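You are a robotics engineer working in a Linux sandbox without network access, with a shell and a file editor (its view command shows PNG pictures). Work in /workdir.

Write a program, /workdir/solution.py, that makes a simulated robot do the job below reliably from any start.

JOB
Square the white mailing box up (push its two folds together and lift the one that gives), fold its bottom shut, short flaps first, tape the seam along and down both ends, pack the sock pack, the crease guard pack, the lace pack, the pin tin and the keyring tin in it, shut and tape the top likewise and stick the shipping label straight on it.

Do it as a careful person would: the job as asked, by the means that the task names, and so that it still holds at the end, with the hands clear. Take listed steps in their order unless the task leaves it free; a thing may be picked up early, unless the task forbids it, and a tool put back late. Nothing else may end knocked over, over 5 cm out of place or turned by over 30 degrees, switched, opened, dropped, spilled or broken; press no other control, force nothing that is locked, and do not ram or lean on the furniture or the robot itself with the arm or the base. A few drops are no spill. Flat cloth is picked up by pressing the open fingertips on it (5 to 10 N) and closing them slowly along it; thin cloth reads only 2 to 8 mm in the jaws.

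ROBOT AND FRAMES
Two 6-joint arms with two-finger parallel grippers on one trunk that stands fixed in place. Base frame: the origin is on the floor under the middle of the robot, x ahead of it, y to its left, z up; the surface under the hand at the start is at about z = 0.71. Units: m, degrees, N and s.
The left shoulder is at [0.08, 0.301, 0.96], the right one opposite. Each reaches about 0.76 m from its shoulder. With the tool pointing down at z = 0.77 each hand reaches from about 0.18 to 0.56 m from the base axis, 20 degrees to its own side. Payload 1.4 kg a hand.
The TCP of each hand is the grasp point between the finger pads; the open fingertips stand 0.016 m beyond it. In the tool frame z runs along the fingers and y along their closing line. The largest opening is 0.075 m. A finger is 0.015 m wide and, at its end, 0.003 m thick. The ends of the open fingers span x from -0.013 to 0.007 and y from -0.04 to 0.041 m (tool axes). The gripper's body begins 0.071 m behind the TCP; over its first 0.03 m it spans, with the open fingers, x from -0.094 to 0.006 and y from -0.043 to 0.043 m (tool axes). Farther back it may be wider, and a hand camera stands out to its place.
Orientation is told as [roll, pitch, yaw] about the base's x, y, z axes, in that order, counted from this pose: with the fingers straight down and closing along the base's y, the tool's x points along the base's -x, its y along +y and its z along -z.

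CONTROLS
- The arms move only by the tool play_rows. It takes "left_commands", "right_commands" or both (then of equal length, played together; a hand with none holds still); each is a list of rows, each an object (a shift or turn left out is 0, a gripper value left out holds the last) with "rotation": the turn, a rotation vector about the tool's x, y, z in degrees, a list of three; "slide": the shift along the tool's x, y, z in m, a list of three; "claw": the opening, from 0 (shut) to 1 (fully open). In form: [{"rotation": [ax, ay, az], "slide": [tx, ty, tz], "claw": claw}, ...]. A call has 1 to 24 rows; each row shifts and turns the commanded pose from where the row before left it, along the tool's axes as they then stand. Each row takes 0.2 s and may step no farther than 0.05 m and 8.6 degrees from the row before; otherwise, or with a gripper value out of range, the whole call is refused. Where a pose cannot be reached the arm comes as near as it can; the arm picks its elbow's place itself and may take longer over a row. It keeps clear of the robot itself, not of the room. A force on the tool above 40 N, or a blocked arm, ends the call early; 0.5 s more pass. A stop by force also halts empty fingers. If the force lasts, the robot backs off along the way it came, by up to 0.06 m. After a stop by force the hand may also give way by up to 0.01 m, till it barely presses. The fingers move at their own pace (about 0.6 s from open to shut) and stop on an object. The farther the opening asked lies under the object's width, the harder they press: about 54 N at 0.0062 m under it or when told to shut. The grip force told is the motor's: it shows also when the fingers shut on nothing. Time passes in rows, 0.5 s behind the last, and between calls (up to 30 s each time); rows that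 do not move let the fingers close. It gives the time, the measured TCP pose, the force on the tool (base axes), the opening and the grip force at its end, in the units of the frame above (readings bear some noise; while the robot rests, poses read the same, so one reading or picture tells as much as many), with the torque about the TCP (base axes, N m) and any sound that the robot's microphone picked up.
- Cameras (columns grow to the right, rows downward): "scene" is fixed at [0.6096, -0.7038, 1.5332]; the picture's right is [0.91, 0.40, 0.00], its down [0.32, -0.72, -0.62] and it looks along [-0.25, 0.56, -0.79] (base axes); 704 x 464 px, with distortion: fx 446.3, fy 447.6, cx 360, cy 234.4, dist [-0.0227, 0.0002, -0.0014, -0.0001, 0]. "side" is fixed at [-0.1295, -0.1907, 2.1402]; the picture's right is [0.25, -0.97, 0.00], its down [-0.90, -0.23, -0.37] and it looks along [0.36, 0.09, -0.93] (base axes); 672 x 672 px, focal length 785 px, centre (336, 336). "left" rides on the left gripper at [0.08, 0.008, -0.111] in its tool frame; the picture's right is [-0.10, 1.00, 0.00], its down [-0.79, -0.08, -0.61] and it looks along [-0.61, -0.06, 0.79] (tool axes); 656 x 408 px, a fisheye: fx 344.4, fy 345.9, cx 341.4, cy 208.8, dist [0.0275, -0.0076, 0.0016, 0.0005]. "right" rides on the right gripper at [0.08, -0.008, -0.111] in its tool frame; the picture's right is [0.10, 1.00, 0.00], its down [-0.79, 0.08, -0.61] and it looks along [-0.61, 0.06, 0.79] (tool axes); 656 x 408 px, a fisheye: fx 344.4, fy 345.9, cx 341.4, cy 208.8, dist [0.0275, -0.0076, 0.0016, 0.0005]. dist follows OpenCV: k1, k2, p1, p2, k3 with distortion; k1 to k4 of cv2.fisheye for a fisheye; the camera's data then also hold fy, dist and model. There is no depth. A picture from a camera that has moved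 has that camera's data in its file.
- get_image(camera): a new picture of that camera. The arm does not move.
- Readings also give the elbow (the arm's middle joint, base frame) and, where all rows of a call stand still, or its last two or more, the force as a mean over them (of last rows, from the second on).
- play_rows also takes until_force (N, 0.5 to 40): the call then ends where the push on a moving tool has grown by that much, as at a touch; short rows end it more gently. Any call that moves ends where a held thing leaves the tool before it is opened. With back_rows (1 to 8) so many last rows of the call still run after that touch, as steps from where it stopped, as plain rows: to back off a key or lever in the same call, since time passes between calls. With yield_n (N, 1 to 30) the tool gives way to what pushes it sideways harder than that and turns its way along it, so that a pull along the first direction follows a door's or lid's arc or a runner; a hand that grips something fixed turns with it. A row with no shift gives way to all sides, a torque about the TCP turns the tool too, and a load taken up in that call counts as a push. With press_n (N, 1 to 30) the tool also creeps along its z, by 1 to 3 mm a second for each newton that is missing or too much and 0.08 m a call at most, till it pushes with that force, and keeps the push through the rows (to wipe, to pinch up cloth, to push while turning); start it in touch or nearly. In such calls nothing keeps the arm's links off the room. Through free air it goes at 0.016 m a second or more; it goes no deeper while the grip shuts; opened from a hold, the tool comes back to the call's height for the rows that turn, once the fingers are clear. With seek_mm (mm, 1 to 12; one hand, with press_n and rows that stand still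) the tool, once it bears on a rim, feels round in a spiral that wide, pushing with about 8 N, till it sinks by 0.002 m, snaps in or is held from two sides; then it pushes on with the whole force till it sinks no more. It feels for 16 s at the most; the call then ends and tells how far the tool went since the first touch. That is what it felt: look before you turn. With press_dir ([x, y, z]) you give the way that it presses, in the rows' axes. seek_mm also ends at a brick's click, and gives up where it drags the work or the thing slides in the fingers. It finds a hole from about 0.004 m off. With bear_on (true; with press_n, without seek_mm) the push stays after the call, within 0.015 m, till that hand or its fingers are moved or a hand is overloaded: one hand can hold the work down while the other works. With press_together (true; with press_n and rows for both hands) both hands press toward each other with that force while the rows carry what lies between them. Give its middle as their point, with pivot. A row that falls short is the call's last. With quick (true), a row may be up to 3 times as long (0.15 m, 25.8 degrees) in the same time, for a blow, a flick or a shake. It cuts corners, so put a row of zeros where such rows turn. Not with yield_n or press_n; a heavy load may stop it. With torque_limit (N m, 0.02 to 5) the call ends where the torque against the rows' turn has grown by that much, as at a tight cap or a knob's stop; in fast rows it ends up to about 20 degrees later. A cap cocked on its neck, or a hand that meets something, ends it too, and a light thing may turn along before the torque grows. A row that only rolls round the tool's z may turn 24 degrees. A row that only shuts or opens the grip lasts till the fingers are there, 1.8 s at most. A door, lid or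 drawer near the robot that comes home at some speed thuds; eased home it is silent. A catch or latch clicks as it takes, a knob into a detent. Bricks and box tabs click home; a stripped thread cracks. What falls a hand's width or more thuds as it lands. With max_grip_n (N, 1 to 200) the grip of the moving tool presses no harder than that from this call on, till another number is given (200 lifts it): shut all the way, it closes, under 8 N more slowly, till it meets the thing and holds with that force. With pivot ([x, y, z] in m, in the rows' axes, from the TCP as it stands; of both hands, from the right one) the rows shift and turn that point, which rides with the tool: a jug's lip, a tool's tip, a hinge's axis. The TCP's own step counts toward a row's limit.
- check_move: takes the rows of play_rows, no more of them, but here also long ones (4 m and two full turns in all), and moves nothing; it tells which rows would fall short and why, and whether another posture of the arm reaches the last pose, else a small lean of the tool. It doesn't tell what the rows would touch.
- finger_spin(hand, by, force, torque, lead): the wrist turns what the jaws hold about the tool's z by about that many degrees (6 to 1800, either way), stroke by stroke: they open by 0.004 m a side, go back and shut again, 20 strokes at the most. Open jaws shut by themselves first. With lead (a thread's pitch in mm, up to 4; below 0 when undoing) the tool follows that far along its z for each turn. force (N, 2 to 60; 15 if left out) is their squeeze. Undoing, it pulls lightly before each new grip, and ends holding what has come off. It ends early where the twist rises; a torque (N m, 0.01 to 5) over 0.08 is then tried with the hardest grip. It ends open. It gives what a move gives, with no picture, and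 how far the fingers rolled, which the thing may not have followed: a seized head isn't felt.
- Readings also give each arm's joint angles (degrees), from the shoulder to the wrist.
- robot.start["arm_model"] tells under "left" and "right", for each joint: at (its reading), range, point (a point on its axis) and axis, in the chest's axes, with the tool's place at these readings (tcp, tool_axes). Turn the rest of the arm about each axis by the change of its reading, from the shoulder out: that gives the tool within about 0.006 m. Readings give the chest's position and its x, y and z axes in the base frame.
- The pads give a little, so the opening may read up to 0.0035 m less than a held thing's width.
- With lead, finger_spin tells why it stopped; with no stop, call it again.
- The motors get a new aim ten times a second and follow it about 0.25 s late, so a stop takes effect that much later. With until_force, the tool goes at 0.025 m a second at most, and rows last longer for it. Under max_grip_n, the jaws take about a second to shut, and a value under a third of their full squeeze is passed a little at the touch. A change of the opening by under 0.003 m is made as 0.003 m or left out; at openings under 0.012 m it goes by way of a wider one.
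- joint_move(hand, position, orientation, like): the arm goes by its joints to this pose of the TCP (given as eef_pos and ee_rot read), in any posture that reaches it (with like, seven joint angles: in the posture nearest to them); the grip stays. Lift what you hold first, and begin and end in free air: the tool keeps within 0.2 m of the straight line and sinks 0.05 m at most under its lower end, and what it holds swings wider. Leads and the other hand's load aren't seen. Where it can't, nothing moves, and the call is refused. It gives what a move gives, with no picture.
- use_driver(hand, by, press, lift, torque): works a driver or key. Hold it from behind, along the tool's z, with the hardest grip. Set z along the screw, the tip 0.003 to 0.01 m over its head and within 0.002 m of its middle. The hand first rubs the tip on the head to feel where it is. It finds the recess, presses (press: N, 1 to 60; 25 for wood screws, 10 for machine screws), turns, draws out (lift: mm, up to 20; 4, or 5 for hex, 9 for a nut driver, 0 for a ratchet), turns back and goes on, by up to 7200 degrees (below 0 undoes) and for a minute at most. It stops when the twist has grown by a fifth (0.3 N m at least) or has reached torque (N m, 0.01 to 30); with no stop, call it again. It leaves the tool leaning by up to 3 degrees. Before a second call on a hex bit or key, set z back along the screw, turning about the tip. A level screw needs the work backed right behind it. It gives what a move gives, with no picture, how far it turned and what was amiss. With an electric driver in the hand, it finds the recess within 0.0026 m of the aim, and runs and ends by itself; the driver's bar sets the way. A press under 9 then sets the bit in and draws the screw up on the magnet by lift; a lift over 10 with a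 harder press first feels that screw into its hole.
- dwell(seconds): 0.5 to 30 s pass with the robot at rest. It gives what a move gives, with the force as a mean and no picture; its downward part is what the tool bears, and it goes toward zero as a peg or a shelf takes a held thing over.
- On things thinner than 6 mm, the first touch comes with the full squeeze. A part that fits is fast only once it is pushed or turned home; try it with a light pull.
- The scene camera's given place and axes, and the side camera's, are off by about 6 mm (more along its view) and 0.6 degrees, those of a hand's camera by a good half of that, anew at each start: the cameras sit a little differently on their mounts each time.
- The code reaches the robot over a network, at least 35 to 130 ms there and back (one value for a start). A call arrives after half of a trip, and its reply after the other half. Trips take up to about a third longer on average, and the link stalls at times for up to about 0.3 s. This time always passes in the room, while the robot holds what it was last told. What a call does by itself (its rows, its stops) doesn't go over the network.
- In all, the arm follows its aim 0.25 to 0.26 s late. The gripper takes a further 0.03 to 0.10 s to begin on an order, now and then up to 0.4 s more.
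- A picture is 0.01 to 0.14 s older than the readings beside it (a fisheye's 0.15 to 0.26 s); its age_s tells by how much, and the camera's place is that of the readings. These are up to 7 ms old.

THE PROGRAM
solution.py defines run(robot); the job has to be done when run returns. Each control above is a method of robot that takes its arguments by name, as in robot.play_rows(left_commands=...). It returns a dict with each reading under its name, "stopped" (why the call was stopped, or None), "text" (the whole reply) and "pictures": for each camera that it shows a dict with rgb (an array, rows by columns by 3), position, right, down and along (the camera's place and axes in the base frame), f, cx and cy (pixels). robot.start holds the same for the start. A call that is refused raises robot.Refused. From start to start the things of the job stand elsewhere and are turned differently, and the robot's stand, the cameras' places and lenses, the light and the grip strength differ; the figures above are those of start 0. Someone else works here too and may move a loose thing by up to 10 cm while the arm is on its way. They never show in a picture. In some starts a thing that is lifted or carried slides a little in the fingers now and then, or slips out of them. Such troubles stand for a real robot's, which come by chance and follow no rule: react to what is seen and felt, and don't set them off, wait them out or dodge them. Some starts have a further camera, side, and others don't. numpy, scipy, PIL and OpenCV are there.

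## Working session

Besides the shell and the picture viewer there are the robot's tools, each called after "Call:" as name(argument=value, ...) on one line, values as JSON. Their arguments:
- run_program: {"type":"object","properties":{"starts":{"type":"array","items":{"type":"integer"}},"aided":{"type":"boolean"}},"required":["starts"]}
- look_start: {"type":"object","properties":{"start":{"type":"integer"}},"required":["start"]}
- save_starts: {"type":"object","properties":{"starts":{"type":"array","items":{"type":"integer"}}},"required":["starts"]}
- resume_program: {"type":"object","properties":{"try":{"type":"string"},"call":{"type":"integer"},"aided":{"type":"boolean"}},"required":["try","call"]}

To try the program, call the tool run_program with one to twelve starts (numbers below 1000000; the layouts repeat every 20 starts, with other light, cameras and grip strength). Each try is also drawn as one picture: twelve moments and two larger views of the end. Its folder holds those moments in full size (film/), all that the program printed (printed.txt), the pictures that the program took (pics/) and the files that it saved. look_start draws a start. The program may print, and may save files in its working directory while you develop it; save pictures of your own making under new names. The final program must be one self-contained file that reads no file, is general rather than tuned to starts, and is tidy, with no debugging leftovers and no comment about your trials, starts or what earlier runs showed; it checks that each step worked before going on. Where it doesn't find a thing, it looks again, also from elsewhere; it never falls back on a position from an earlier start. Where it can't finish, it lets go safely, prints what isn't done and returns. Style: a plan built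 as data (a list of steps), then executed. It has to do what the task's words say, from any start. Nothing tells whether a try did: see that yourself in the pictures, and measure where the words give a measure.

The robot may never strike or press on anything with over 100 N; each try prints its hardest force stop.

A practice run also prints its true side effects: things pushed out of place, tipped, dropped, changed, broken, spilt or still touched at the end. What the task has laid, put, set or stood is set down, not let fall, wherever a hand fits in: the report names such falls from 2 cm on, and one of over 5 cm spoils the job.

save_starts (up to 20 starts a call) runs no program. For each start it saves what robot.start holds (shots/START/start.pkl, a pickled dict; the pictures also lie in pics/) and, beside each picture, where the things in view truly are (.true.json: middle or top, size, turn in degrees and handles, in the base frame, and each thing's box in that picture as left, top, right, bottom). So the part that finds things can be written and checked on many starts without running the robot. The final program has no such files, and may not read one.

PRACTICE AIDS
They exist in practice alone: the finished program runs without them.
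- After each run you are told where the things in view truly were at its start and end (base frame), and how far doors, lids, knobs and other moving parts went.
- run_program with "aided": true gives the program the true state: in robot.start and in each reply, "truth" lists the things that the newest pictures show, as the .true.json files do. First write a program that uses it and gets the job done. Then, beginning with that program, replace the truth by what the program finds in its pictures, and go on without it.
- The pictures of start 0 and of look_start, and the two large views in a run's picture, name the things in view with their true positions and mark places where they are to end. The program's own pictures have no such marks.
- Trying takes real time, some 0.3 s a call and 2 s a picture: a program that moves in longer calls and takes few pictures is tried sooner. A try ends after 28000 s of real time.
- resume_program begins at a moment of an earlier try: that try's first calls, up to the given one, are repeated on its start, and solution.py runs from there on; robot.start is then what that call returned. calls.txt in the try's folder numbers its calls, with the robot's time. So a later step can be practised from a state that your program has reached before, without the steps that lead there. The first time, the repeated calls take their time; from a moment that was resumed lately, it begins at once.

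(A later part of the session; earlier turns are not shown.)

```bash
cd /workdir; cat src/40_room.py src/50_moves.py src/65_tape.py
```

```text
# ---------------------------------------------------------------- shapes of the box, the arms and the room

CARD = 0.0035
LENGTH, WIDTH, HEIGHT, FLAP = 0.24, 0.17, 0.101, 0.0865
LEFT, RIGHT, NEAR, FAR = (1, 0), (-1, 0), (0, 1), (0, -1)
SHORT_SIDES, LONG_SIDES = (LEFT, RIGHT), (NEAR, FAR)
DECK = (HEIGHT + CARD) / 2


class Block:
    def __init__(self, pose, size):
        self.pose, self.half = pose, np.array(size, float) / 2

    def moved(self, pose):
        return Block(pose @ self.pose, 2 * self.half)

    def points(self, spacing=0.03):
        counts = 2 + (2 * self.half / spacing).astype(int)
        return self.pose(triple(*np.meshgrid(*map(np.linspace, -self.half, self.half, counts))).reshape(-1, 3))


def block_between(low, high):
    return Block(Pose((np.array(low) + high) / 2), np.array(high) - low)


def distances(blocks, points):
    """Signed distance of each point from the nearest block."""
    nearest = np.ones(points.shape[:-1])
    for block in blocks:
        beyond = np.abs((points - block.pose.p) @ block.pose.R) - block.half
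        x, y, z = np.moveaxis(beyond, -1, 0)
        outside = np.sqrt(np.maximum(x, 0) ** 2 + np.maximum(y, 0) ** 2 + np.maximum(z, 0) ** 2)
        nearest = np.minimum(nearest, outside + np.minimum(np.maximum(np.maximum(x, y), z), 0))
    return nearest


class Box:
    """The mailing box. Its pose lies in its middle, with x along the length and z through the open ends.

    A side is (±1, 0) for a short wall and (0, ±1) for a long one; an end is -1 or 1, along z.
    `corner` is the angle between the walls, and a flap's angle is 0 when it is straight and 90 when it is shut."""

    def __init__(self, pose, corner=90.0):
        self.pose, self.corner = pose, corner
        self.flaps = {(side, end): 0.0 for side in SHORT_SIDES + LONG_SIDES for end in (-1, 1)}

    def at(self, pose):
        other = Box(pose, self.corner)
        other.flaps = dict(self.flaps)
        return other

    def folded(self, sides, angle, end=1):
        other = self.at(self.pose)
        other.flaps.update({(side, end): angle for side in sides})
        return other

    def upright(self):
        """The same box, told with its z up and its x to the left."""
        x, z = np.sign(self.pose.R[1, 0]), np.sign(self.pose.R[2, 2])
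        other = Box(self.pose @ Pose(R=np.diag([x, x * z, z])), 90 + z * (self.corner - 90))
        other.flaps = {(side, end): self.flaps[(x * side[0], x * z * side[1]), z * end] for side, end in self.flaps}
        return other

    def wall(self, side):
        """The middle of a wall's inner face, with x along the wall and y outward; its length and its height."""
        across = vec(cos(self.corner), sin(self.corner), 0)
        along = across * side[0] if side[0] else -X * side[1]
        centre = side[0] * LENGTH / 2 * X + side[1] * WIDTH / 2 * across
        frame = Pose(centre, np.column_stack([-along, cross(Z, -along), Z]))
        return self.pose @ frame, WIDTH if side[0] else LENGTH, HEIGHT - 2 * CARD * abs(side[0])

    def flap(self, side, end, angle=None):
        """The middle of a flap's crease, with x along the crease, y outward and z toward the flap's edge."""
        frame, _, height = self.wall(side)
        angle = self.flaps[side, end] if angle is None else angle
        return frame @ Pose((0, CARD / 2, end * height / 2), ry(90 - 90 * end) @ rx(angle))

    def blocks(self):
        out = []
        for side in SHORT_SIDES + LONG_SIDES:
            frame, length, height = self.wall(side)
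            out.append(Block(frame @ Pose(CARD / 2 * Y), (length, CARD, height)))
            out += [Block(self.flap(side, end) @ Pose(FLAP / 2 * Z), (length, CARD, FLAP)) for end in (-1, 1)]
        return out

    def points(self):
        return np.vstack([block.points() for block in self.blocks()])


ROBOT_BLOCKS = [block_between((-0.2, -0.38, 0.76), (0.165, 0.38, 0.87)), block_between((-0.2, -0.08, 0.7), (0.08, 0.08, 1.7))]
# Balls that fill the hand, as x, y, z in the tool's axes and a radius; a finger's y counts from its pad.
FINGER_BALLS = np.array([(-0.009, 0.001, 0.012, 0.004), (0.003, 0.001, 0.012, 0.004), (-0.014, 0.005, -0.006, 0.006),
                         (0.002, 0.005, -0.006, 0.006), (-0.027, 0.01, -0.03, 0.01), (-0.002, 0.01, -0.03, 0.01),
                         (-0.073, 0.017, -0.06, 0.014), (-0.04, 0.017, -0.06, 0.014), (-0.006, 0.017, -0.06, 0.014)])
HAND_BALLS = np.array([(x, y, -0.085, 0.016) for x in (-0.08, -0.044, -0.008) for y in (-0.03, 0.03)]
                      + [(-0.044, 0, z, 0.033) for z in (-0.11, -0.14, -0.175)] + [(0.025, 0, -0.11, 0.012), (0.08, 0, -0.111, 0.023)])
TIP_BALLS = 8


class Balls:
    """Balls that fill a thing: their centres, for one or many of its poses, and their radii."""

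    def __init__(self, centres, radii):
        self.centres, self.radii = centres, radii

    def without_tips(self):
        return Balls(self.centres[..., TIP_BALLS:, :], self.radii[TIP_BALLS:])

    def seen_from(self, pose):
        back = pose.inverse()
        return Balls(self.centres @ np.swapaxes(back.R, -1, -2) + back.p[..., None, :], self.radii)

    def clear_of(self, blocks):
        return np.min(distances(blocks, self.centres) - self.radii, axis=-1)

    def apart_from(self, other):
        a, b = self.centres, other.centres
        squares = dot(a, a)[..., None] + dot(b, b)[..., None, :] - 2 * a @ np.swapaxes(b, -1, -2)
        return np.min(np.sqrt(np.maximum(squares, 0)) - self.radii[:, None] - other.radii, axis=(-1, -2))


def arm_balls(arm, q, width, held=None):
    """An arm from the fingertips to the elbow, with the balls of a held thing (tool axes and radius)."""
    tool, points, axes = chain(arm.hand, q + arm.offsets)
    fingers = np.repeat(FINGER_BALLS + (0, width / 2, 0, 0), 2, axis=0)
    fingers[::2, 1] *= -1
    hand = np.vstack([fingers, HAND_BALLS] + ([] if held is None else [held]))
    elbow, wrist, neck = (points[..., k:k + 1, :] for k in (2, 3, 4))
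    centres = np.concatenate([hand[:, :3] @ np.swapaxes(tool.R, -1, -2) + tool.p[..., None, :],
                              neck + 0.066 * SIDE[arm.hand] * axes[..., 4:5, :], (neck + wrist) / 2,
                              wrist + np.linspace(0, 1, 6)[:, None] * (elbow - wrist)], axis=-2)
    return Balls(centres @ arm.base.R.T + arm.base.p, np.concatenate([hand[:, 3], [0.04, 0.04], np.full(6, 0.046)]))


def touching(point, inward, R, width=0.0):
    """The tool pose whose fingertips, centred on a point of a surface, just touch that surface."""
    reach = 0.01 * np.abs(dot(R[..., 0], inward)) + (width / 2 + 0.003) * np.abs(dot(R[..., 1], inward))
    return Pose(point - rotated(R, TIP) - times(reach, inward), R)


def search(score, low, high, count=500, rounds=7):
    """The parameters between low and high with the best score, and that score. score takes rows of parameters."""
    random = np.random.default_rng(0)
    low, high = np.array(low, float), np.array(high, float)
    tried = random.uniform(low, high, (3 * count, len(low)))
    scores = score(tried)
    for k in range(rounds):
        best = np.argsort(-scores)[:max(3, 24 >> k)]
        fresh = tried[random.choice(best, count)] + random.normal(size=(count, len(low))) * (high - low) * 0.12 * 0.68 ** k
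        fresh = np.clip(fresh, low, high)
        tried, scores = np.vstack([tried[best], fresh]), np.concatenate([scores[best], score(fresh)])
    return tried[np.argmax(scores)], scores.max()


# ---------------------------------------------------------------- the workplace and free moves in it

class Bench:
    """The robot with what it knows of its workplace."""

    def __init__(self, body):
        self.body = body
        self.fixtures = []
        self.things = {}
        self.box = None
        self.held = {hand: None for hand in HANDS}

    def obstacles(self, *without):
        blocks = ROBOT_BLOCKS + self.fixtures + [b for name, thing in self.things.items() if name not in without for b in thing.blocks()]
        return blocks if 'box' in without or self.box is None else blocks + self.box.blocks()

    def balls(self, hand, q=None, width=None):
        """The arm with what it holds, where it stands unless joint angles are given."""
        arm = self.body.arms[hand]
        return arm_balls(arm, arm.goal if q is None else q, arm.width if width is None else width, self.held[hand])

    def route(self, hand, goal, other):
        """A free path of joint angles to `goal`, straight or by way of two detours."""
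        start, blocks = self.body.arms[hand].goal, self.obstacles()
        share = np.linspace(0, 1, 31)
        tents = np.array([np.interp(share, (0, 1 / 3, 2 / 3, 1), peak) for peak in ((0, 1, 0, 0), (0, 0, 1, 0))]).T

        def paths(detours):
            return start + share[:, None] * (goal - start) + tents @ detours.reshape(-1, 2, 6)

        def room(q):
            balls = self.balls(hand, q)
            return np.minimum(balls.clear_of(blocks), balls.apart_from(other) - 0.01)

        first, last = room(np.array([start, goal])) - 0.002
        wanted = np.minimum(0.025, np.minimum(first + 0.06 * share, last + 0.06 * (1 - share)))

        def score(detours):
            q = paths(detours)
            lack = np.maximum(wanted - room(q), np.maximum(-1.5 - joint_margin(q), 0) / 100).clip(0).max(axis=1)
            return -lack - np.abs(detours).mean(axis=1) * 1e-4

        detours = np.zeros(12)
        if score(detours[None])[0] < 0:
            span = np.tile(vec(35, 40, 50, 50, 40, 40), 2)
            detours, best = search(score, -span, span, count=120)
            if best < -0.014:
                raise Failed(f'the {hand} hand finds no free way')
        path = paths(detours)[0]
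        effort = np.cumsum(np.r_[0, np.max(np.abs(np.diff(path, axis=0)) / JOINT_PACE, axis=1) + 1e-6])
        at = np.linspace(0, effort[-1], int(np.ceil(effort[-1])) + 1)[1:]
        return np.column_stack([np.interp(at, effort, column) for column in path.T] + [0 * at] * 3)

    def travel(self, targets, **options):
        """Bring the hands to poses in free air, together where they stay apart."""
        body = self.body
        goals = {hand: body.states(hand, [pose])[0, :6] for hand, pose in targets.items()}
        standing = {hand: self.balls(hand) for hand in HANDS}
        order = sorted(goals, key=lambda hand: -self.balls(hand, goals[hand]).apart_from(standing[OTHER[hand]]))
        paths = {}
        for hand in order:
            paths[hand] = self.route(hand, goals[hand], standing[OTHER[hand]])
            standing[hand] = self.balls(hand, goals[hand])
        turns = [{hand: path} for hand, path in paths.items()]
        if len(paths) == 2:
            left, right = (self.balls(hand, stretched([body.arms[hand].state, *paths[hand]], 30)[:, :6]) for hand in HANDS)
            if left.apart_from(right).min() > min(0.04, standing['left'].apart_from(standing['right']) - 0.002):
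                turns = [paths]
        for moves in turns:
            if not body.play(moves, **options):
                raise Failed(f'a move through free air was stopped: {body.interrupted}')

    def retire(self, hands=HANDS):
        self.travel({hand: placed(hand, *REST) for hand in hands})

    def posture(self, hand, poses, boxes, axes, freedom, width=0.0, others=None):
        """The tool axes that leave the arm most room in `poses(axes)`, a pose for each of some states of the box.

        They differ from `axes` by no more than the angles of `freedom` about the tool's y, x and z."""
        arm, room = self.body.arms[hand], self.obstacles('box')
        scenes = [box.blocks() for box in boxes]
        others = self.balls(OTHER[hand]) if others is None else others

        def turned(rows):
            return axes @ ry(rows[..., 0]) @ rx(rows[..., 1]) @ rz(rows[..., 2])

        def score(rows):
            q = arm.roughly(poses(turned(rows)[:, None]))
            balls = self.balls(hand, q, width)
            rest = balls.without_tips()
            own = np.stack([Balls(rest.centres[:, k], rest.radii).clear_of(scene) for k, scene in enumerate(scenes)], axis=1)
            margins = joint_margin(q) / 12, rest.clear_of(room) / 0.02, own / 0.008, balls.apart_from(others) / 0.025
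            return np.minimum(np.min(margins, axis=(0, 2)), 1) - np.hypot(rows[:, 0], rows[:, 1]) / 100 - np.abs(rows[:, 2]) / 1000

        best, margin = search(score, -np.array(freedom), freedom, count=100)
        note('posture', hand, best.round(), margin) #DEV
        if margin < -0.8:
            raise Failed(f'the {hand} hand finds no posture for its work')
        return turned(best)


# ---------------------------------------------------------------- the tape gun

# The gun's axes: the origin is in the middle of the roll, x points from the handle to the head, z is up when it lies.
ROLLER, ROLLER_RADIUS, BLADE = vec(0.105, -0.0608, 0), 0.012, vec(0.094, -0.034, 0)
GUN_CENTRE, GUN_WEIGHT = vec(-0.01, -0.012, 0), 4.3
GUN_GRIPS = {'right': Pose((-0.112, -0.028, 0), tool_axes()), 'left': Pose((-0.158, -0.028, 0), tool_axes(0, -140, 0))}
GUN_BALLS = np.array([(0.03 * cos(a), 0.03 * sin(a), 0, 0.03) for a in range(0, 360, 60)]
                     + [(0.1, -0.055, z, 0.018) for z in (-0.012, 0.012)] + [(0.07, -0.045, 0, 0.025)])
GUN_PARTS = [((-0.054, -0.054, -0.035), (0.054, 0.054, 0.028)), ((-0.19, -0.04, -0.035), (-0.05, -0.016, 0.017)),
             ((0.05, -0.075, -0.035), (0.12, -0.02, 0.028))]


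class Gun:
    def __init__(self, pose):
        self.pose = pose

    def blocks(self):
        return [block_between(*part).moved(self.pose) for part in GUN_PARTS]


def bear_gun(bench, hand):
    """From now on this hand carries the gun, or none does."""
    for name, arm in bench.body.arms.items():
        inside = GUN_GRIPS[name].inverse()
        target = arm.target
        arm.carried, arm.contact = ([(inside(GUN_CENTRE), -GUN_WEIGHT * Z)], inside(ROLLER)) if name == hand else ([], TIP)
        arm.goal = arm.solve(target, arm.push)[:6]
        bench.held[name] = np.column_stack([inside(GUN_BALLS[:, :3]), GUN_BALLS[:, 3]]) if name == hand else None


def grip_handle(body, hand, grip):
    body.settle([hand])
    body.move({hand: grip}, step=0.015)
    body.grip([hand], 0)
    note('handle', hand, body.arms[hand].width) #DEV
    if not 0.016 < body.arms[hand].width < 0.027 and 'snap' in DEV: #DEVFIX
        raise Failed('the handle of the tape gun is not in the hand')


def take_gun(bench):
    body = bench.body
    grip = bench.things['gun'].pose @ GUN_GRIPS['right']
    bench.travel({'right': grip @ Pose(-0.06 * Z)}, claw=0.05)
    grip_handle(body, 'right', grip)
    bear_gun(bench, 'right')
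    body.move({'right': grip.shifted(0.09 * Z)}, step=0.012)
    del bench.things['gun']


def put_gun_back(bench, home):
    body, grip = bench.body, home @ GUN_GRIPS['right']
    bench.travel({'right': grip.shifted(0.09 * Z)})
    body.move({'right': grip.shifted(0.012 * Z)}, step=0.015)
    body.settle(['right'], 0.003)
    body.move({'right': grip}, step=0.004)
    bear_gun(bench, None)
    body.stay(['right'], rest=2)
    body.grip(['right'], 0.05)
    body.move({'right': grip @ Pose(-0.07 * Z)}, step=0.015)
    bench.things['gun'] = Gun(home)


def meeting_place(bench):
    """A pose of the gun, in free air, in which both hands can hold its handle."""
    blocks = bench.obstacles()

    def poses(rows):
        return Pose(rows[..., :3], rz(rows[..., 3]) @ ry(rows[..., 4]) @ rx(rows[..., 5]))

    def score(rows):
        gun, margins = poses(rows[:, None]), []
        for hand in HANDS:
            q = bench.body.arms[hand].roughly(gun @ GUN_GRIPS[hand] @ Pose([0 * Z, -0.06 * Z]))
            margins += [joint_margin(q) / 20, bench.balls(hand, q, 0.05).clear_of(blocks) / 0.05]
        return np.minimum(np.min(margins, axis=(0, 2)), 1) + sin(rows[:, 4]) / 10

    best, margin = search(score, (0.35, -0.2, 0.95, -60, -10, 45), (0.6, 0.2, 1.25, 60, 45, 135), count=150)
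    note('meet', best, margin) #DEV
    return poses(best)


def pass_gun(bench, taker):
    body, giver, gun = bench.body, OTHER[taker], meeting_place(bench)
    grips = {hand: gun @ GUN_GRIPS[hand] for hand in HANDS}
    bench.travel({giver: grips[giver]})
    bench.travel({taker: grips[taker] @ Pose(-0.06 * Z)}, claw=0.06)
    body.settle([giver])
    note('offered', look=1, cams=('left', 'right', 'scene')) #DEV
    grip_handle(body, taker, grips[taker])
    bear_gun(bench, taker)
    body.stay(HANDS, claw={giver: 0.06, taker: 0}, rest=4)
    body.move({giver: grips[giver] @ Pose(-0.06 * Z)}, step=0.015)


def rolling(box, along, up, tilt):
    """The left hand's pose with the gun's roller `along` the seam, from left to right, and `up` from the flaps.

    The handle trails by `tilt`."""
    axes = np.column_stack([-Z, X, -Y]) @ rz(-tilt)
    return box.pose @ Pose(triple(-along, 0, DECK + up), axes) @ Pose(-ROLLER) @ GUN_GRIPS['left']
```

```bash
cd /workdir; cat dev/hooks.py dev/x20.py dev/x24.py dev/env.py dev/t7.py dev/t8.py
```

```text
# ================= DEV ONLY
import os,sys,pickle,time,glob,json,traceback
np.set_printoptions(precision=3,suppress=True,linewidth=200)
_G=globals()
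class _P(pickle.Pickler):
    def persistent_id(s,o):
        if isinstance(o,type) and _G.get(o.__name__) is o and o.__module__==_P.__module__: return o.__name__
class _U(pickle.Unpickler):
    def persistent_load(s,n): return _G[n]
def pdump(o,f):
    with open(f,'wb') as h: _P(h).dump(o)
def pload(f):
    with open(f,'rb') as h: return _U(h).load()
class Spy:
    def __init__(s,robot):
        s.r=robot; s.start=robot.start; s.Refused=robot.Refused; s.last=robot.start; s.truth={}; s.n=0; s.note(robot.start); s.body=None; s.extra={}
        s.log='/workdir/state/%d_%d.log'%(time.time(),os.getpid())
    def __reduce__(s): return (dict,())
    def note(s,r):
        for t in r.get('truth') or []: s.truth[t['name'].replace('white mailing ','')]=t
    def __getattr__(s,name):
        f=getattr(s.r,name)
        def g(**kw):
            r=f(**kw); s.note(r); s.n+=1
            if 'time' in r:
                s.last=r
                if s.body is not None: s.dump()
            ex={k:v for k,v in r.items() if not(k.endswith(('_eef_pos','_ee_rot','_ft_force','_ft_torque','_width','_grip_force','_joint angles','_elbow','_mean force')) or k in('stopped','text','time','truth','pictures','chest position','chest axes','taken') or 'allow a turn' in k or (k,str(v))==('heard','rip') or k=='stops so far')}
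            if ex or r.get('stopped'): print('  !!',s.n,r.get('time'),name,ex,r.get('stopped'))
            return r
        return g
    def dump(s):
        import io
        b=io.BytesIO(); _P(b).dump((s.body,s.extra)); r=s.last
        with open(s.log,'ab') as h: pickle.dump((np.r_[r['left_eef_pos'],r['right_eef_pos']],r['time'],s.n,b.getvalue()),h)
def mark(body,tag): body.robot.dump(); print('== MARK',tag,'call',body.robot.n,'time',body.robot.last['time'],flush=True)
def load_state(spy):
    import io
    best=None; here=np.r_[spy.start['left_eef_pos'],spy.start['right_eef_pos']]
    for f in sorted(glob.glob('/workdir/state/*.log'))[::-1][:60]:
        with open(f,'rb') as h:
            while True:
                try: p,t,n,b=pickle.load(h)
                except Exception: break
                d=np.abs(p-here).max()+abs(t-spy.start['time'])*1e-3
                if best is None or d<=best[0]-(0 if best[3]==f else 1e-9): best=(d,n,b,f)
        if best and best[0]<3e-4: break
    if best is None or best[0]>0.008: body,extra,n=pload(glob.glob('/workdir/state/*_t64.pkl')[0])[0],{},41; assert abs(spy.start['time']-64)<1,best and best[0]
    else: body,extra=_U(io.BytesIO(best[2])).load(); n=best[1]
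    body.sounds=[]; body.robot=spy; spy.n=n; spy.body=body; spy.extra=extra
    for a in body.arms.values(): a.read(spy.start)
    print('== RESUMED',n); return body,extra
def tell(body,tag='',hands=HANDS):
    for h in hands:
        a=body.arms[h]; g=body.goal(h); p=a.pose
        print('  ',tag,h[0],'at',p.p,'err mm',((p.p-g.p)*1000).round(1),'deg',turn_vector(p.R@g.R.T).round(1),'dq',(a.q-a.goal).round(1),'F',a.force,'w',a.width)
def box_truth(body,tag=''):
    T=body.robot.truth; b=T.get('box',{}); g=lambda n:'%.0f'%T['box '+n]['now'] if 'box '+n in T else '?'
    print(' ',tag,'| box',b.get('centre'),b.get('yaw'),b.get('tilt'),'sq',g('right wall'),*[e[0].upper()+':'+','.join(g(f'{w} {e} flap') for w in('left','right','front','back')) for e in('bottom','top')])
def gaze(body,hand,target,dist,az,el,px=(330,110),rolls=range(-180,180,15)):
    """tool pose that puts target at pixel px, camera at dist from target in direction az/el"""
    arm=body.arms[hand]; d=vec(cos(az)*cos(el),sin(az)*cos(el),sin(el)); c=np.array(target)+dist*d
    b=(np.array(px)-[341,209])/345.; r=np.linalg.norm(b); ray=arm.mount.R@np.r_[b*np.sin(r)/r,np.cos(r)]
    A=axes_from(ray,X); best=None
    for ro in rolls:
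        R=turn(-d*ro)@axes_from(-d,-Z if el<80 else -X)@A.T
        P=Pose(c-R@arm.mount.p,R); m=joint_margin(arm.roughly(P))
        low=min(P((0,y,0.016))[2] for y in(-.04,.04)); low=min(low,*(P((-0.094,y,-0.071))[2] for y in(-.04,.04)))
        if low<0.80: m-=100
        if best is None or m>best[0]: best=(m,P,ro)
    return best
def crop(v,c,half=60,s=5,g=0.7,step=10):
    x0,y0=int(c[0]-half),int(c[1]-half)
    M=np.array([[s,0,-x0*s],[0,s,-y0*s]],float)
    im=cv2.warpAffine(cv2.cvtColor(v.rgb,cv2.COLOR_RGB2BGR),M,(2*half*s,2*half*s),flags=cv2.INTER_CUBIC); im=(255*(im/255.)**g).astype(np.uint8)
    for k in range(-(-x0//step)*step,x0+2*half,step): cv2.line(im,((k-x0)*s,0),((k-x0)*s,6),(0,255,255)); k%(2*step) or cv2.putText(im,str(k),((k-x0)*s-12,18),0,0.4,(0,255,255))
    for k in range(-(-y0//step)*step,y0+2*half,step): cv2.line(im,(0,(k-y0)*s),(6,(k-y0)*s),(0,255,255)); k%(2*step) or cv2.putText(im,str(k),(8,(k-y0)*s+4),0,0.4,(0,255,255))
    return im,(lambda p:tuple(np.round((np.array(p)-[x0,y0])*s).astype(int).tolist()))
def tri(obs):
    A=np.zeros((3,3));b=np.zeros(3)
    for v,px in obs:
        r=v.pose.R@v.bearings(np.array(px,float)); P=np.eye(3)-np.outer(r,r); A+=P; b+=P@v.pose.p
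    p=np.linalg.solve(A,b); return p,[np.linalg.norm(v.project(p)-px).round(1) for v,px in obs]
class Film(list):
    def __init__(s,body): s.body=body
    def __call__(s,n,tag=''):
        b=s.body; v=b.look(n); v.tag=tag; v.hands={h:b.pose(h) for h in HANDS}; v.truth=dict(b.robot.truth); s.append(v); pdump(list(s),'views.pkl'); return v
def est_force(body,h):
    a=body.arms[h]; tool,pts,ax=chain(h,a.q); J=cross(ax,tool(TIP)-pts); tau=(inverse(h,a.aim)-a.q)*STIFFNESS; w=1/(DEAD_BAND*STIFFNESS)
    return np.linalg.lstsq(J*w[:,None],tau*w,rcond=None)[0]
def tips(body): return ' '.join('%s %s F%s'%(h[0],body.pose(h)(TIP),est_force(body,h).round(1)) for h in HANDS)
def room0():
    card=Block(Pose((0.50,0.03,0.71),ry(32))@Pose((0.05,0,0.15)),(0.1,0.42,0.3))
    return [block_between((0.16,-1,0.6),(1,1,0.71)),card,block_between((0.2,0.2,0.7),(0.5,0.45,0.716)),block_between((0.23,0.225,0.7),(0.48,0.43,0.755)),
        block_between((0.2,-0.585,0.7),(0.55,-0.295,0.716)),block_between((0.345,-0.41,0.7),(0.455,-0.30,0.772)),block_between((0.21,-0.395,0.7),(0.52,-0.37,0.765)),block_between((0.33,-0.565,0.7),(0.45,-0.46,0.792))]+ROBOT_BLOCKS
SIDES={'left':(1,0),'right':(-1,0),'front':(0,-1),'back':(0,1)}
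def truth_box(T,guess=None,say=True):
    T={k:t for k,t in T.items()}; obs=[]; box=Box(Pose())
    for n in ('box right wall','box left wall'):
        if n in T: box.corner=180-T[n]['now']
    if 'box back wall' in T: box.corner=T['box back wall']['now']
    if guess is not None: box.flaps=dict(guess.flaps)
    for n,sd in SIDES.items():
        k='box' if n=='front' else f'box {n} wall'
        if k in T: obs.append((box.wall(sd)[0](CARD/2*Y),T[k]['centre']))
        for e,en in ((-1,'bottom'),(1,'top')):
            k=f'box {n} {en} flap'
            if k in T: box.flaps[sd,e]=T[k]['now']; obs.append((box.flap(sd,e)((0,0,FLAP/2)),T[k]['centre']))
    a,b=(np.array(v) for v in zip(*obs)); r,rs=Rotation.align_vectors(b-b.mean(0),a-a.mean(0)); R=r.as_matrix()
    box.pose=Pose(b.mean(0)-R@a.mean(0),R)
    if say: print('   box',box.pose.p,'u',R[:,0].round(2),'w',R[:,2].round(2),'yaw %.1f corner %.1f'%(heading(R[:,0]),box.corner),'fit mm %.1f/%d'%(np.abs(box.pose(a)-b).max()*1000,len(a)),*[e+':'+','.join('%.0f'%box.flaps[sd,k] for sd in SIDES.values()) for e,k in(('B',-1),('T',1))])
    return box
def see(bench,snap,tag='',cams=('scene','side')):
    spy=bench.body.robot; spy.truth={}
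    for c in cams:
        if c in spy.start['pictures'] or c in bench.body.fixed or c in HANDS: snap(c,tag)
    print(' ',tag,end=''); bench.box=truth_box(spy.truth,bench.box); return bench.box
def get_bench(spy):
    body,extra=load_state(spy)
    if 'bench' not in extra:
        b=extra['bench']=Bench(body); b.fixtures=room0()[:-2]
    return extra['bench'],body,extra
def new_bench(spy):
    body=Body(spy); spy.body=body; b=Bench(body); b.fixtures=room0()[:-2]; spy.extra['bench']=b; spy.extra['views']=None
    survey(body); return b,body,spy.extra
DEV={}
def fmt(a):
    if isinstance(a,(float,np.floating)): return '%.4g'%a
    return str(a)
def note(*a,look=0,cams=('scene',)):
    if 'snap' not in DEV: return
    print(' ',*map(fmt,a),end='' if look else '\n')
    if look:
        spy=DEV['spy']; spy.truth={}
        for c in cams: DEV['snap'](c,str(a[0]))
        try: return truth_box(spy.truth)
        except Exception as e: print(' no box',e)
def setup(robot,new=False):
    spy=Spy(robot); box0=truth_box(spy.truth,say=False) if new else None
    bench,body,extra=(new_bench if new else get_bench)(spy)
    if new: bench.box=box0
    DEV.update(spy=spy,snap=Film(body),bench=bench); return spy,bench,body,DEV['snap']
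def true_box(tag='',up=True):
    b=DEV['bench']; b.box=None; see(b,DEV['snap'],tag)
    if up and abs(b.box.pose.R[2,2])>0.7: b.box=b.box.upright()
    return b.box
def contacts(tag):
    if 'snap' not in DEV: return
    spy=DEV['spy']; spy.truth={}; DEV['snap']('scene',tag); b=truth_box(spy.truth,say=False); body=DEV['bench'].body; o=[]
    for h in HANDS:
        w=b.wall((int(np.sign(b.pose.R[1,0]*SIDE[h])),0))[0]; P=body.pose(h); o+=[h[0],(w.inverse()(P(TIP))*1000).round(0),(P.R.T@-w.axis(1))[:2].round(2),body.arms[h].force[1]]
    print(' ',tag,*o,'c',b.pose.p,'u',b.pose.R[:,0].round(2),'rot %.0f cor %.0f'%(angle_of(b.pose.R[0,2],-b.pose.R[2,2]),b.corner))
def offline(run_dir,call):
    import io
    t=float([l for l in open(run_dir+'/calls.txt') if l.split()[0]==str(call)][0].split()[1])
    for f in sorted(glob.glob('/workdir/state/*.log'))[::-1]:
        with open(f,'rb') as h:
            while True:
                try: p,tt,n,b=pickle.load(h)
                except Exception: break
                if abs(n-call)<60 and abs(tt-t)<0.11: return _U(io.BytesIO(b)).load()[1]['bench']

Arm.contact=TIP; Arm.push=np.zeros(3)
class Dry:
    """perfect robot for offline checks"""
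    Refused=KeyError
    def __init__(s,bench): s.b=bench; s.t=0; s.w={h:bench.body.arms[h].width for h in HANDS}; s.n=0; s.log=[]; bench.body.robot=s; bench.body.sounds=[]
    def reply(s):
        r={'stopped':None}; s.n+=1
        for h,a in s.b.body.arms.items():
            P=forward(h,a.goal); e=Rotation.from_matrix(P.R@np.diag([-1.,1,-1])).as_euler('xyz',degrees=True)
            r.update({h+'_eef_pos':P.p,h+'_ee_rot':e,h+'_joint angles':np.insert(a.goal,2,0),h+'_width':s.w[h],h+'_ft_force':-a.push,h+'_ft_torque':0*Z})
        s.log.append({h:(a.goal.copy(),s.w[h]) for h,a in s.b.body.arms.items()}); return r
    def play_rows(s,**kw):
        for h in HANDS:
            for r in kw.get(h+'_commands',[]): s.w[h]=r.get('claw',s.w[h]/0.075)*0.075
        s.t+=0.5+0.2*max(len(kw.get(h+'_commands',[])) for h in HANDS); return s.reply()
    def dwell(s,seconds): s.t+=seconds; return s.reply()
def dry(run_dir,call):
    b=offline(run_dir,call); d=Dry(b)
    def n(*a,look=0,cams=0): print(' ',*map(fmt,a),('| t %.0f margins '%d.t+' '.join('%.0f'%joint_margin(x.goal) for x in b.body.arms.values())+' apart %.3f'%b.balls('left').apart_from(b.balls('right'))) if look else '')
    _G['note']=n; _G['contacts']=lambda *a:0; return b
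def dry(run_dir,call,quiet=False):
    b=offline(run_dir,call); d=Dry(b); W=d.worst={}
    def n(*a,look=0,cams=0):
        if not quiet:
            print(' ',*map(fmt,a),('| t %.0f '%d.t+' '.join('%s %.0f'%kv for kv in W.items())) if look else '')
            if look: W.clear()
    play=_G.setdefault('_play',Body.play)
    def p(s,goals,claw=None,**kw):
        count=max(len(x) for x in goals.values()); B={}
        def low(k,v): W[k]=min(W.get(k,999),float(np.min(v)))
        for h,a in s.arms.items():
            q=stretched([a.state,*goals.get(h,[a.state])],count)[:,:6]; B[h]=b.balls(h,q)
            if h in goals: low('j'+h[0],joint_margin(q)); low('room'+h[0],1000*B[h].without_tips().clear_of(ROBOT_BLOCKS+b.fixtures))
        low('apart',1000*B['left'].apart_from(B['right'])); return play(s,goals,claw,**kw)
    Body.play=p; _G['note']=n; _G['contacts']=lambda *a:0; return b

def spring_force(self, shift):
    """The force that shifts the point of contact by so much against the soft joints."""
    tool, points, axes = chain(self.hand, self.goal)
    levers = cross(axes, tool(self.contact) - points)
    return np.linalg.solve(levers.T @ (np.radians(1 / STIFFNESS)[:, None] * levers), shift)

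Arm.spring_force=spring_force
GUN0=Pose((0.3996,-0.3551,0.745))
def room1(bench):
    bench.fixtures=room0()[:5]+room0()[7:8]
    bench.things['gun']=Gun(GUN0)
def go(bench):
    body=bench.body; box=bench.box; arm=body.arms['left']; room1(bench); bench.retire(['left']); take_gun(bench); note('lifted',look=1,cams=('right','scene'))
    pass_gun(bench,'left'); note('passed',look=1,cams=('left','right','scene')); mark(body,'passed')
    e=LENGTH/2+CARD; r=ROLLER_RADIUS; g=25
    bench.travel({'left':rolling(box,-e-r-0.05,0.04,g)}); press_seam(bench,0.06)
    body.move({'left':rolling(box,-e-r-0.015,-0.025,g)}); body.settle(['left'])
    note('ready',arm.miss,look=1,cams=('right','left','side','scene')); mark(body,'ready')
def run(robot):
    spy,bench,body,snap=setup(robot); true_box('held'); go(bench); print([k for k in spy.truth if 'box' not in k])
C=('scene','side')
def where(bench):
    p=bench.box.pose.inverse()(bench.body.pose('left')(bench.body.arms['left'].contact)); return vec(-p[0],p[1],p[2]-DECK)
def rep(bench,tag=''):
    a=bench.body.arms['left']; F=a.spring_force(a.miss)-a.push; R=bench.box.pose.R
    print('  ',tag,'at',(where(bench)*1000).round(),'ext',(F@R*(-1,1,1)).round(1))
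def go(bench,snap):
    body=bench.body; box=bench.box; arm=body.arms['left']
    e=LENGTH/2+CARD; r=ROLLER_RADIUS; g=25; u=box.pose.axis(0); v=box.pose.axis(1); hold=body.goal('right'); S={'y':0.0}
    def to(x,z,t=g,push=0*Z,rows=4,back=False,steer=0.6):
        end=rolling(box,x,z,t).shifted(S['y']*v); start=body.goal('left')
        P={'left':[start.toward(end,(k+1)/rows) for k in range(rows)]}; F={'left':stretched([arm.push,push],rows)}
        if back: P['right']=[hold]*rows; F['right']=-13*Z-F['left']*(1,1,0)
        body.must(body.follow(P,F,rest=1)); rep(bench,'%.0f %.0f'%(x*1000,z*1000)); S['y']-=steer*where(bench)[1]; assert np.linalg.norm(arm.miss)<0.03
    to(-e-r,-0.03,back=True,steer=0); to(-e-r,-0.03,push=-4*u,back=True)
    to(-e-r,-0.018,push=-4*u,back=True); to(-e-r,-0.006,push=-4*u,back=True); to(-e-r,-0.006,push=-0.5*u,back=True)
    to(-e-r+0.001,r,back=True); to(-e,r+0.006,back=True); to(-e+0.02,r+0.005); to(-e+0.02,r,push=-0.5*Z); assert where(bench)[0]>-e+0.01; to(-e+0.02,r,push=-6*Z,rows=6)
    for x in np.linspace(-e+0.02,-0.05,4)[1:]: to(x,r,push=-6*Z)
    body.move({'right':body.goal('right').shifted(0.04*Z-0.04*u)},step=0.008); bench.retire(['right'])
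    note('alone',look=1,cams=C); mark(body,'alone')
    for x,t in zip(np.linspace(-0.05,e-0.012,8)[1:],np.linspace(25,18,8)[1:]): to(x,r,t,push=-6*Z)
    to(e-0.012,r,18)
    note('end',look=1,cams=C); mark(body,'end')
    def span(L,f,t=18): to(e+L*cos(f)+r*sin(f),-L*sin(f)+r*cos(f),t,rows=5)
    span(0.02,5); span(0.045,10); span(0.07,12); note('out',look=1,cams=C); mark(body,'out')
    for f in (18,24,30,36,42): span(0.07,f); snap(C[1],str(f))
    body.move({'left':body.goal('left').shifted(-0.04*u+0.04*Z)},step=0.008); body.move({'left':body.goal('left').shifted(0.1*Z)},step=0.015); note('away',look=1,cams=C); mark(body,'away')
def run(robot):
    spy,bench,body,snap=setup(robot); go(bench,snap)
import glob,os
os.environ['OPENBLAS_NUM_THREADS']='1'
for _f in sorted(glob.glob('/workdir/src/*.py'))+['/workdir/dev/hooks.py']: exec(compile(open(_f).read(),_f,'exec'))
sys.path.insert(0,'/workdir/tools')
from mont import mont
exec(open('/workdir/dev/env.py').read())
b=dry('/workdir/runs/057_start40',180); a=b.body.arms['left']; e=LENGTH/2+CARD
def gun(box,x,up,lead): return box.pose@Pose(triple(x,0,DECK+up),np.column_stack([-Z,-X,Y])@rz(lead))@Pose(-ROLLER)
def m(q):
    d=np.minimum(q-JOINT_LOW,JOINT_HIGH-q); return d.min(),d.argmin()+1
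def best(box,G,x,up,leads):
    r=[(m(a.roughly(gun(box,x,up,t)@G)),t) for t in leads]; (d,j),t=max(r); return '%3.0f(j%d,%d)'%(d,j,t)
grips={'b%d'%be:Pose((-0.172,-0.028,0),axes_from(vec(sin(be),0,-cos(be)),vec(cos(be),0,sin(be)))) for be in (50,55,60,65,70)}

for n,G in grips.items():
  for z in (0.846,0.762):
    print(n,z,' | '.join(' '.join([best(box,G,-e-.012,-.03,(25,30,35,40)),best(box,G,0,.012,(30,45,60)),best(box,G,e+.012,-.045,(52,55,60,70))]) for box in [Box(Pose((x,y,z),rz(90))) for x,y in ((.31,-.1),(.31,.05),(.41,-.1),(.41,.05))]))
exec(open('/workdir/dev/env.py').read())
def hb(P,w):
    f=np.repeat(FINGER_BALLS+(0,w/2,0,0),2,axis=0); f[::2,1]*=-1; h=np.vstack([f,HAND_BALLS]); return Balls(P(h[:,:3]),h[:,3])
def L(x,be): return Pose((x,-0.028,0),axes_from(vec(sin(be),0,-cos(be)),vec(cos(be),0,sin(be))))
def R(x,be): return Pose((x,-0.028,0),tool_axes(0,-be,0))
def gap(l,r):
    a=min(hb(l@Pose(-d*Z),w).apart_from(hb(r,0.022)) for d in (0,.02,.04) for w in (.022,.06)); b=min(hb(r@Pose(-d*Z),w).apart_from(hb(l,0.022)) for d in (0,.02,.04,.06) for w in (.022,.05)); return a,b
print('old',gap(GUN_GRIPS['left'],GUN_GRIPS['right']))
def roll(r,w=0.045):
    B=hb(r,w); c=B.centres; d=np.stack([np.hypot(c[:,0],c[:,1])-0.053,np.abs(c[:,2])-0.028]); return (np.linalg.norm(d.clip(0),axis=0)+d.max(0).clip(None,0)-B.radii).min()
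for xr,br in ((-.112,0),(-.095,0),(-.085,0),(-.112,-10),(-.10,-10),(-.12,-15),(-.085,10)):
    print('R',xr,br,'roll %.0f'%(1000*roll(R(xr,br))),' '.join('%d:%.0f/%.0f'%(be,*(1000*np.array(gap(L(-.172,be),R(xr,br))))) for be in (45,50,55,60,65,70,80)))
```

```bash
cd /workdir; cat src/60_box.py src/62_flaps.py; cat tools/build.py tools/p tools/v tools/z
```

```text
# ---------------------------------------------------------------- turning the box over

CLAMP_FORCE, CLAMP_WIDTH, CLAMP_LEAN = 8.0, 0.05, 15.0


def resting_height(R):
    """How high the middle of the box is when it rests with these axes: on a wall, on its top flaps or on its bottom."""
    if abs(R[2, 2]) < 0.7:
        return TABLE + WIDTH / 2 + CARD
    return TABLE + HEIGHT / 2 + (FLAP if R[2, 2] < 0 else CARD)


def clamp_path(bench, hand, poses, share, spot):
    """Tool poses that keep both fingertips on a short wall while the box passes through `poses`.

    The fingertips grip only while they stand nearly square on the card."""
    arm = bench.body.arms[hand]
    end = np.sign(poses[0].axis(0)[1]) * SIDE[hand]
    blocks, own = bench.obstacles('box'), bench.box.at(Pose()).blocks()

    def tools(rows, at=slice(None)):
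        spin, first, bulge, last = rows.T[..., None]
        lean = first + (last - first) * share[at] + 4 * bulge * share[at] * (1 - share[at])
        R = poses[at].R @ rx(spin) @ ry(np.clip(lean, -CLAMP_LEAN, CLAMP_LEAN) - 90 * end)
        return touching(poses[at](spot + end * (LENGTH / 2 + CARD) * X), -end * poses[at].axis(0), R, CLAMP_WIDTH)

    def score(rows, at=slice(None, None, 4)):
        q = arm.roughly(tools(rows, at))
        balls = bench.balls(hand, q, CLAMP_WIDTH)
        margins = joint_margin(q) / 8, balls.clear_of(blocks) / 0.015, balls.without_tips().seen_from(poses[at]).clear_of(own) / 0.008
        return np.min(margins, axis=(0, 2)) - np.abs(np.diff(q, axis=1)).max(axis=(1, 2)) / 300

    span = vec(180, CLAMP_LEAN, 8, CLAMP_LEAN)
    best, margin = search(score, -span, span, count=120)
    note('clamp', hand, best, margin) #DEV
    return tools(best[None])[0]


def carry_box(bench, goal, spot):
    """Clamp the box between both hands, at a spot of its short walls, and bring it to a pose, just above the table."""
    body, start = bench.body, bench.box.pose
    distance, angle = start.gap(goal)
    share = np.r_[0, np.linspace(0, 1, 4 * int(max(angle / 9, distance / 0.03, 1)) + 3), 1]
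    steps = [start.toward(goal, s) for s in share]
    points = bench.box.at(Pose()).points()
    heights = [TABLE - step(points)[:, 2].min() + step.p[2] + 0.006 for step in steps]
    poses = Pose([(*step.p[:2], z) for step, z in zip(steps, [start.p[2], *heights[1:-1], goal.p[2]])], np.array([step.R for step in steps]))
    paths = {hand: clamp_path(bench, hand, poses, share, spot) for hand in HANDS}
    inward = {hand: -SIDE[hand] * np.sign(start.axis(0)[1]) * poses.axis(0) for hand in HANDS}
    push = {hand: CLAMP_FORCE * inward[hand] + 0.55 * Z for hand in HANDS}
    bench.travel({hand: paths[hand][0].shifted(-0.02 * inward[hand][0]) for hand in HANDS}, claw=CLAMP_WIDTH)
    body.settle(HANDS)
    body.move({hand: paths[hand][0] for hand in HANDS}, step=0.008)
    body.move({hand: paths[hand][0] for hand in HANDS}, {hand: push[hand][0] for hand in HANDS}, rest=2)
    body.must(body.follow({hand: paths[hand][1:] for hand in HANDS}, {hand: push[hand][1:] for hand in HANDS}))
    contacts('carried') #DEV
    body.move({hand: paths[hand][-1].shifted(-0.002 * Z) for hand in HANDS}, rest=1)
    body.move({hand: paths[hand][-1].shifted(-0.025 * inward[hand][-1]) for hand in HANDS}, step=0.006)
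    bench.box.pose = goal


def roll_box(bench, centre, way=1):
    """Tip the box over by a quarter turn. The fingertips press toward the face that comes up, so that its weight helps."""
    start = bench.box.pose
    axes = turn(90 * way * start.axis(0) * np.sign(start.axis(0)[1])) @ start.R
    carry_box(bench, Pose((*centre[:2], resting_height(axes)), axes), (start.R[2] + axes[2]) * (0, 0.03, 0.012))


def shift_box(bench, centre, direction):
    """Set the upright box down at a place, its length in a direction."""
    carry_box(bench, Pose((*centre[:2], bench.box.pose.p[2]), rz(direction)), 0.02 * Z)


# ---------------------------------------------------------------- folding the flaps

FLAP_SET, OVER_BEND, TUCK = 0.61, 153.0, 50.0
SEAM_WIDTH, SEAM_FORCE = 0.046, 13.0


def leaning(toward, angle, camera):
    """Tool axes of a hand that points down and leans toward a side, with its camera on a given side."""
    return axes_from(-Z * cos(angle) - unit(toward) * sin(angle), camera)


def between(first, last, step):
    return np.linspace(first, last, int(np.max(np.abs(np.subtract(last, first))) / step) + 2)


class Sweep(NamedTuple):
    """Shut fingertips that follow an upper flap round its crease, `aside` from the flap's middle."""
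    box: Box
    side: tuple
    axes: np.ndarray
    aside: np.ndarray = 0 * Z

    def inward(self, angles):
        return -self.box.flap(self.side, 1, angles).axis(1)

    def poses(self, angles, gap=0.0):
        spot = self.box.flap(self.side, 1, angles)((0, CARD / 2 + gap, 0.068)) + self.aside
        return touching(spot, self.inward(angles), self.axes)

    def reached(self, tool):
        angles = np.arange(-90.0, 170.0)
        return angles[np.argmin(np.linalg.norm(self.poses(angles)(TIP) - tool(TIP), axis=-1))]


def sweep_flaps(body, sweeps, limits, force):
    """Push flaps, one for each hand, to their limits, evenly so that the light box stays where it is.

    A hand that lags gets more force and no farther aim, since its fingertips would slide down to the crease."""
    aims = {hand: sweep.box.flaps[sweep.side, 1] for hand, sweep in sweeps.items()}
    starts, forces = dict(aims), dict.fromkeys(sweeps, force)
    body.move({hand: sweep.poses(aims[hand]) for hand, sweep in sweeps.items()}, step=0.008)
    for _ in range(36):
        reached = {hand: sweep.reached(body.pose(hand)) for hand, sweep in sweeps.items()}
        note('sweep', *aims.values(), '|', *reached.values(), '|', *forces.values()) #DEV
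        behind = min((angle for hand, angle in reached.items() if angle < limits[hand] - 4), default=None)
        if behind is None:
            return
        paths, pushes = {}, {}
        for hand, sweep in sweeps.items():
            forces[hand] = np.clip(forces[hand] + np.clip((aims[hand] - reached[hand] - 2) / 5, -1, 1), force / 2, 2.2 * force)
            angles = np.linspace(aims[hand], np.clip(behind + (10 if behind < 55 else 22), aims[hand], limits[hand]), 4)[1:]
            paths[hand], aims[hand] = sweep.poses(angles), angles[-1]
            pushes[hand] = times(forces[hand] * np.clip((angles - starts[hand]) / 15, 0, 1), sweep.inward(angles))
        body.must(body.follow(paths, pushes))
    raise Failed('a flap is jammed')


def crease_flaps(bench, sweeps, limits, force):
    """Fold two opposite flaps in, hold them until their creases take a set, and let them spring back."""
    body = bench.body
    bench.travel({hand: sweep.poses(bench.box.flaps[sweep.side, 1], 0.02) for hand, sweep in sweeps.items()}, claw=0)
    body.settle(HANDS, 0.003)
    sweep_flaps(body, sweeps, limits, force)
    note('creased', look=1) #DEV
    body.call('dwell', seconds=10)
    clear = {hand: FLAP_SET * limit - 10 for hand, limit in limits.items()}
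    body.follow({hand: sweep.poses(between(limits[hand], clear[hand], 10), 0.004) for hand, sweep in sweeps.items()})
    body.move({hand: sweep.poses(clear[hand], 0.02) for hand, sweep in sweeps.items()})
    for hand, sweep in sweeps.items():
        bench.box = bench.box.folded([sweep.side], FLAP_SET * (limits[hand] - 3))


def fold_short_flaps(bench, left_limit=OVER_BEND):
    """Bent far enough into the box, a short flap comes back to lie flat."""
    outward = {hand: SIDE[hand] * bench.box.pose.axis(0) for hand in HANDS}
    sweeps = {hand: Sweep(bench.box, side, leaning(outward[hand], 30, outward[hand])) for hand, side in zip(HANDS, SHORT_SIDES)}
    crease_flaps(bench, sweeps, {'left': left_limit, 'right': OVER_BEND}, 3.5)


def fold_long_flaps(bench):
    along, toward = bench.box.pose.axis(0), bench.box.pose.axis(1)
    sweeps = {'left': Sweep(bench.box, NEAR, leaning(along + 0.6 * toward, 36, along)),
              'right': Sweep(bench.box, FAR, leaning(-along - 0.25 * toward, 36, -along))}
    crease_flaps(bench, sweeps, dict.fromkeys(HANDS, 88.0), 6.0)


def pinched(box, angles, axes):
    """The right hand's pose on the right corner of the far flap; `axes` count from the flap's."""
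    return box.flap(FAR, 1, angles) @ Pose((LENGTH / 2 - 0.022, 0, FLAP - 0.016), axes)


def tuck_far_flap(bench):
    """Turn the far flap over the left short one, which the left hand holds flat; from then on it keeps that flap down.

    A push with one hand would send the box away, so the right hand pinches the flap and turns it."""
    body, box = bench.body, bench.box
    angles, toward = np.linspace(0, TUCK, 4), box.pose.axis(1)
    boxes = [box.folded([FAR], angle) for angle in angles]
    axes = bench.posture('right', partial(pinched, box, angles), boxes, axes_from(vec(-sin(45), 0, -cos(45)), -Z), (35, 0, 0), 0.01)
    short, grip = Sweep(box, LEFT, leaning(toward, 10, toward), 0.04 * toward), pinched(box, 0.0, axes)
    bench.travel({'right': grip @ Pose(-0.045 * Z), 'left': short.poses(box.flaps[LEFT, 1], 0.025)}, claw={'left': 0, 'right': 0.03})
    body.settle(['right'])
    body.move({'right': grip}, step=0.012)
    body.grip(['right'], 0)
    sweep_flaps(body, {'left': short}, {'left': 98.0}, 3.5)
    body.must(body.follow({'right': pinched(box, between(0, TUCK, 4), axes)}, {'right': -3 * Z}, rest=2))
    body.call('dwell', seconds=8)
    body.follow({'right': pinched(box, between(TUCK, FLAP_SET * TUCK, 5), axes)})
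    body.grip(['right'], 0.02)
    body.move({'left': short.poses(90.0, 0.05), 'right': body.goal('right') @ Pose(-0.05 * Z)}, step=0.012)
    bench.box = box.folded([LEFT], 86.0).folded([FAR], FLAP_SET * TUCK)


def press_seam(bench, place):
    """With one finger on each long flap, the right hand presses both shut, `place` to the right of the middle."""
    body, box = bench.body, bench.box
    outward = -box.pose.axis(0)
    shut = touching(box.pose((-place, 0, DECK)), -Z, leaning(outward, 14, outward))
    bench.travel({'right': shut.shifted(0.07 * Z)}, claw=0.066)
    body.settle(['right'])
    body.move({'right': shut.shifted(0.04 * Z)}, step=0.01)
    body.move({'right': shut.shifted(0.022 * Z)}, {'right': -SEAM_FORCE / 2 * Z}, step=0.005, claw=SEAM_WIDTH)
    body.move({'right': shut}, {'right': -SEAM_FORCE * Z}, step=0.005, rest=2)
    bench.box = box.folded(LONG_SIDES, 90.0)
import sys,glob
parts=[open(f).read() for f in sorted(glob.glob('/workdir/src/*.py'))]
for f in sys.argv[1:]: parts.append(open('/workdir/dev/'+f).read())
open('/workdir/solution.py','w').write(''.join(parts)); compile(''.join(parts),'s','exec')
#!/bin/bash
# print latest run's output
d=$(ls -d /workdir/runs/*|tail -1); n=$(basename $d | cut -d_ -f1)
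for x in /workdir/runs/${n}_*; do echo "# $x"; cut -c1-${W:-230} $x/printed.txt; done
#!/usr/bin/env python3
# tools/v cols scale idx... : montage of the latest run's saved views (views.pkl)
exec(open('/workdir/dev/env.py').read())
d=os.environ.get('R') or sorted(glob.glob('/workdir/runs/*'))[-1]
V=pload(d+'/views.pkl'); idx=[int(i) for i in sys.argv[3:]] or range(len(V)); ims=[]
for i in idx:
    im=cv2.cvtColor(V[i].rgb,cv2.COLOR_RGB2BGR); g=float(os.environ.get('G',1)); im=(255*(im/255.)**g).astype(np.uint8)
    if V[i].name in('scene','side'): im=cv2.resize(im,None,fx=408/im.shape[0],fy=408/im.shape[0],interpolation=cv2.INTER_AREA)
    cv2.putText(im,'%d %s %s'%(i,V[i].name,getattr(V[i],'tag','')),(4,18),0,0.6,(0,255,255),2); ims.append(im)
mont(ims,'/workdir/view/a.png',int(sys.argv[1]),float(sys.argv[2])); print(len(V))
#!/usr/bin/env python3
# tools/z cols cam x0 y0 x1 y1 scale [first last]: crops of all views of a camera in the latest run (R=...)
exec(open('/workdir/dev/env.py').read())
d=os.environ.get('R') or sorted(glob.glob('/workdir/runs/*'))[-1]
a=sys.argv; V=[v for v in pload(d+'/views.pkl') if v.name==a[2]]; x0,y0,x1,y1=map(int,a[3:7]); s=float(a[7]); ims=[]
if len(a)>8: V=[V[int(i)] for i in a[8:]]
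for v in V:
    im=cv2.cvtColor(v.rgb,cv2.COLOR_RGB2BGR)[y0:y1,x0:x1]; g=float(os.environ.get('G',1)); im=(255*(im/255.)**g).astype(np.uint8)
    im=cv2.resize(im,None,fx=s,fy=s,interpolation=cv2.INTER_CUBIC if s>1 else cv2.INTER_AREA); cv2.putText(im,getattr(v,'tag',''),(4,18),0,0.6,(0,255,255),2); ims.append(im)
mont(ims,'/workdir/view/a.png',int(a[1]),1.0); print(len(V))
```

```bash
cd /workdir; R=runs/055_start40 G=0.7 tools/v 3 0.6 0 1 2 3 4 5 6 7 8; python3 dev/t7.py | tail -10
```

```text
14
b50 0.846  50(j6,40)  49(j4,45)  36(j5,52) |  50(j4,40)  32(j4,45)   7(j4,52) |  53(j4,40)  53(j4,45)  40(j5,52) |  55(j4,40)  41(j4,45)  27(j5,52)
b50 0.762  50(j6,30)  46(j4,30)  25(j3,52) |  56(j4,30)  43(j3,45)  25(j5,52) |  58(j6,35)  57(j3,45)  40(j3,52) |  64(j3,35)  48(j5,45)  27(j5,52)
b55 0.846  50(j4,40)  45(j4,45)  34(j5,52) |  47(j4,40)  25(j4,45)   1(j4,52) |  48(j4,40)  48(j4,45)  38(j5,52) |  49(j4,40)  33(j4,45)  18(j4,52)
b55 0.762  51(j6,35)  46(j3,45)  30(j3,52) |  53(j3,35)  43(j4,45)  19(j4,52) |  58(j6,40)  62(j3,45)  38(j5,52) |  61(j4,35)  46(j5,45)  28(j5,52)
b60 0.846  46(j4,40)  44(j3,60)  33(j5,52) |  42(j4,40)  19(j4,45)  -5(j4,52) |  43(j4,40)  42(j5,60)  36(j5,52) |  43(j4,40)  25(j4,45)   8(j4,52)
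b60 0.762  52(j6,35)  50(j3,45)  33(j5,52) |  54(j4,35)  37(j4,45)  13(j4,52) |  59(j6,40)  61(j4,45)  36(j5,52) |  62(j4,40)  44(j5,45)  26(j4,52)
b65 0.846  43(j4,40)  40(j5,60)  28(j4,52) |  38(j4,40)  12(j4,45) -10(j4,52) |  37(j4,40)  38(j5,60)  35(j5,52) |  37(j4,40)  22(j4,60)  -2(j4,52)
b65 0.762  53(j6,40)  53(j3,45)  33(j5,52) |  52(j3,40)  30(j4,45)   8(j4,52) |  58(j4,40)  55(j4,45)  35(j5,52) |  56(j4,40)  36(j4,45)  16(j4,52)
b70 0.846  39(j4,40)  36(j5,60)  20(j4,52) |  33(j4,40)   5(j4,45) -15(j4,52) |  30(j4,40)  35(j5,60)  28(j4,55) |  30(j4,40)  10(j4,60) -12(j4,52)
b70 0.762  55(j6,40)  51(j4,45)  33(j5,52) |  52(j4,40)  24(j4,45)   3(j4,52) |  52(j4,40)  48(j4,45)  34(j5,52) |  50(j4,40)  28(j4,45)   7(j4,52)
```

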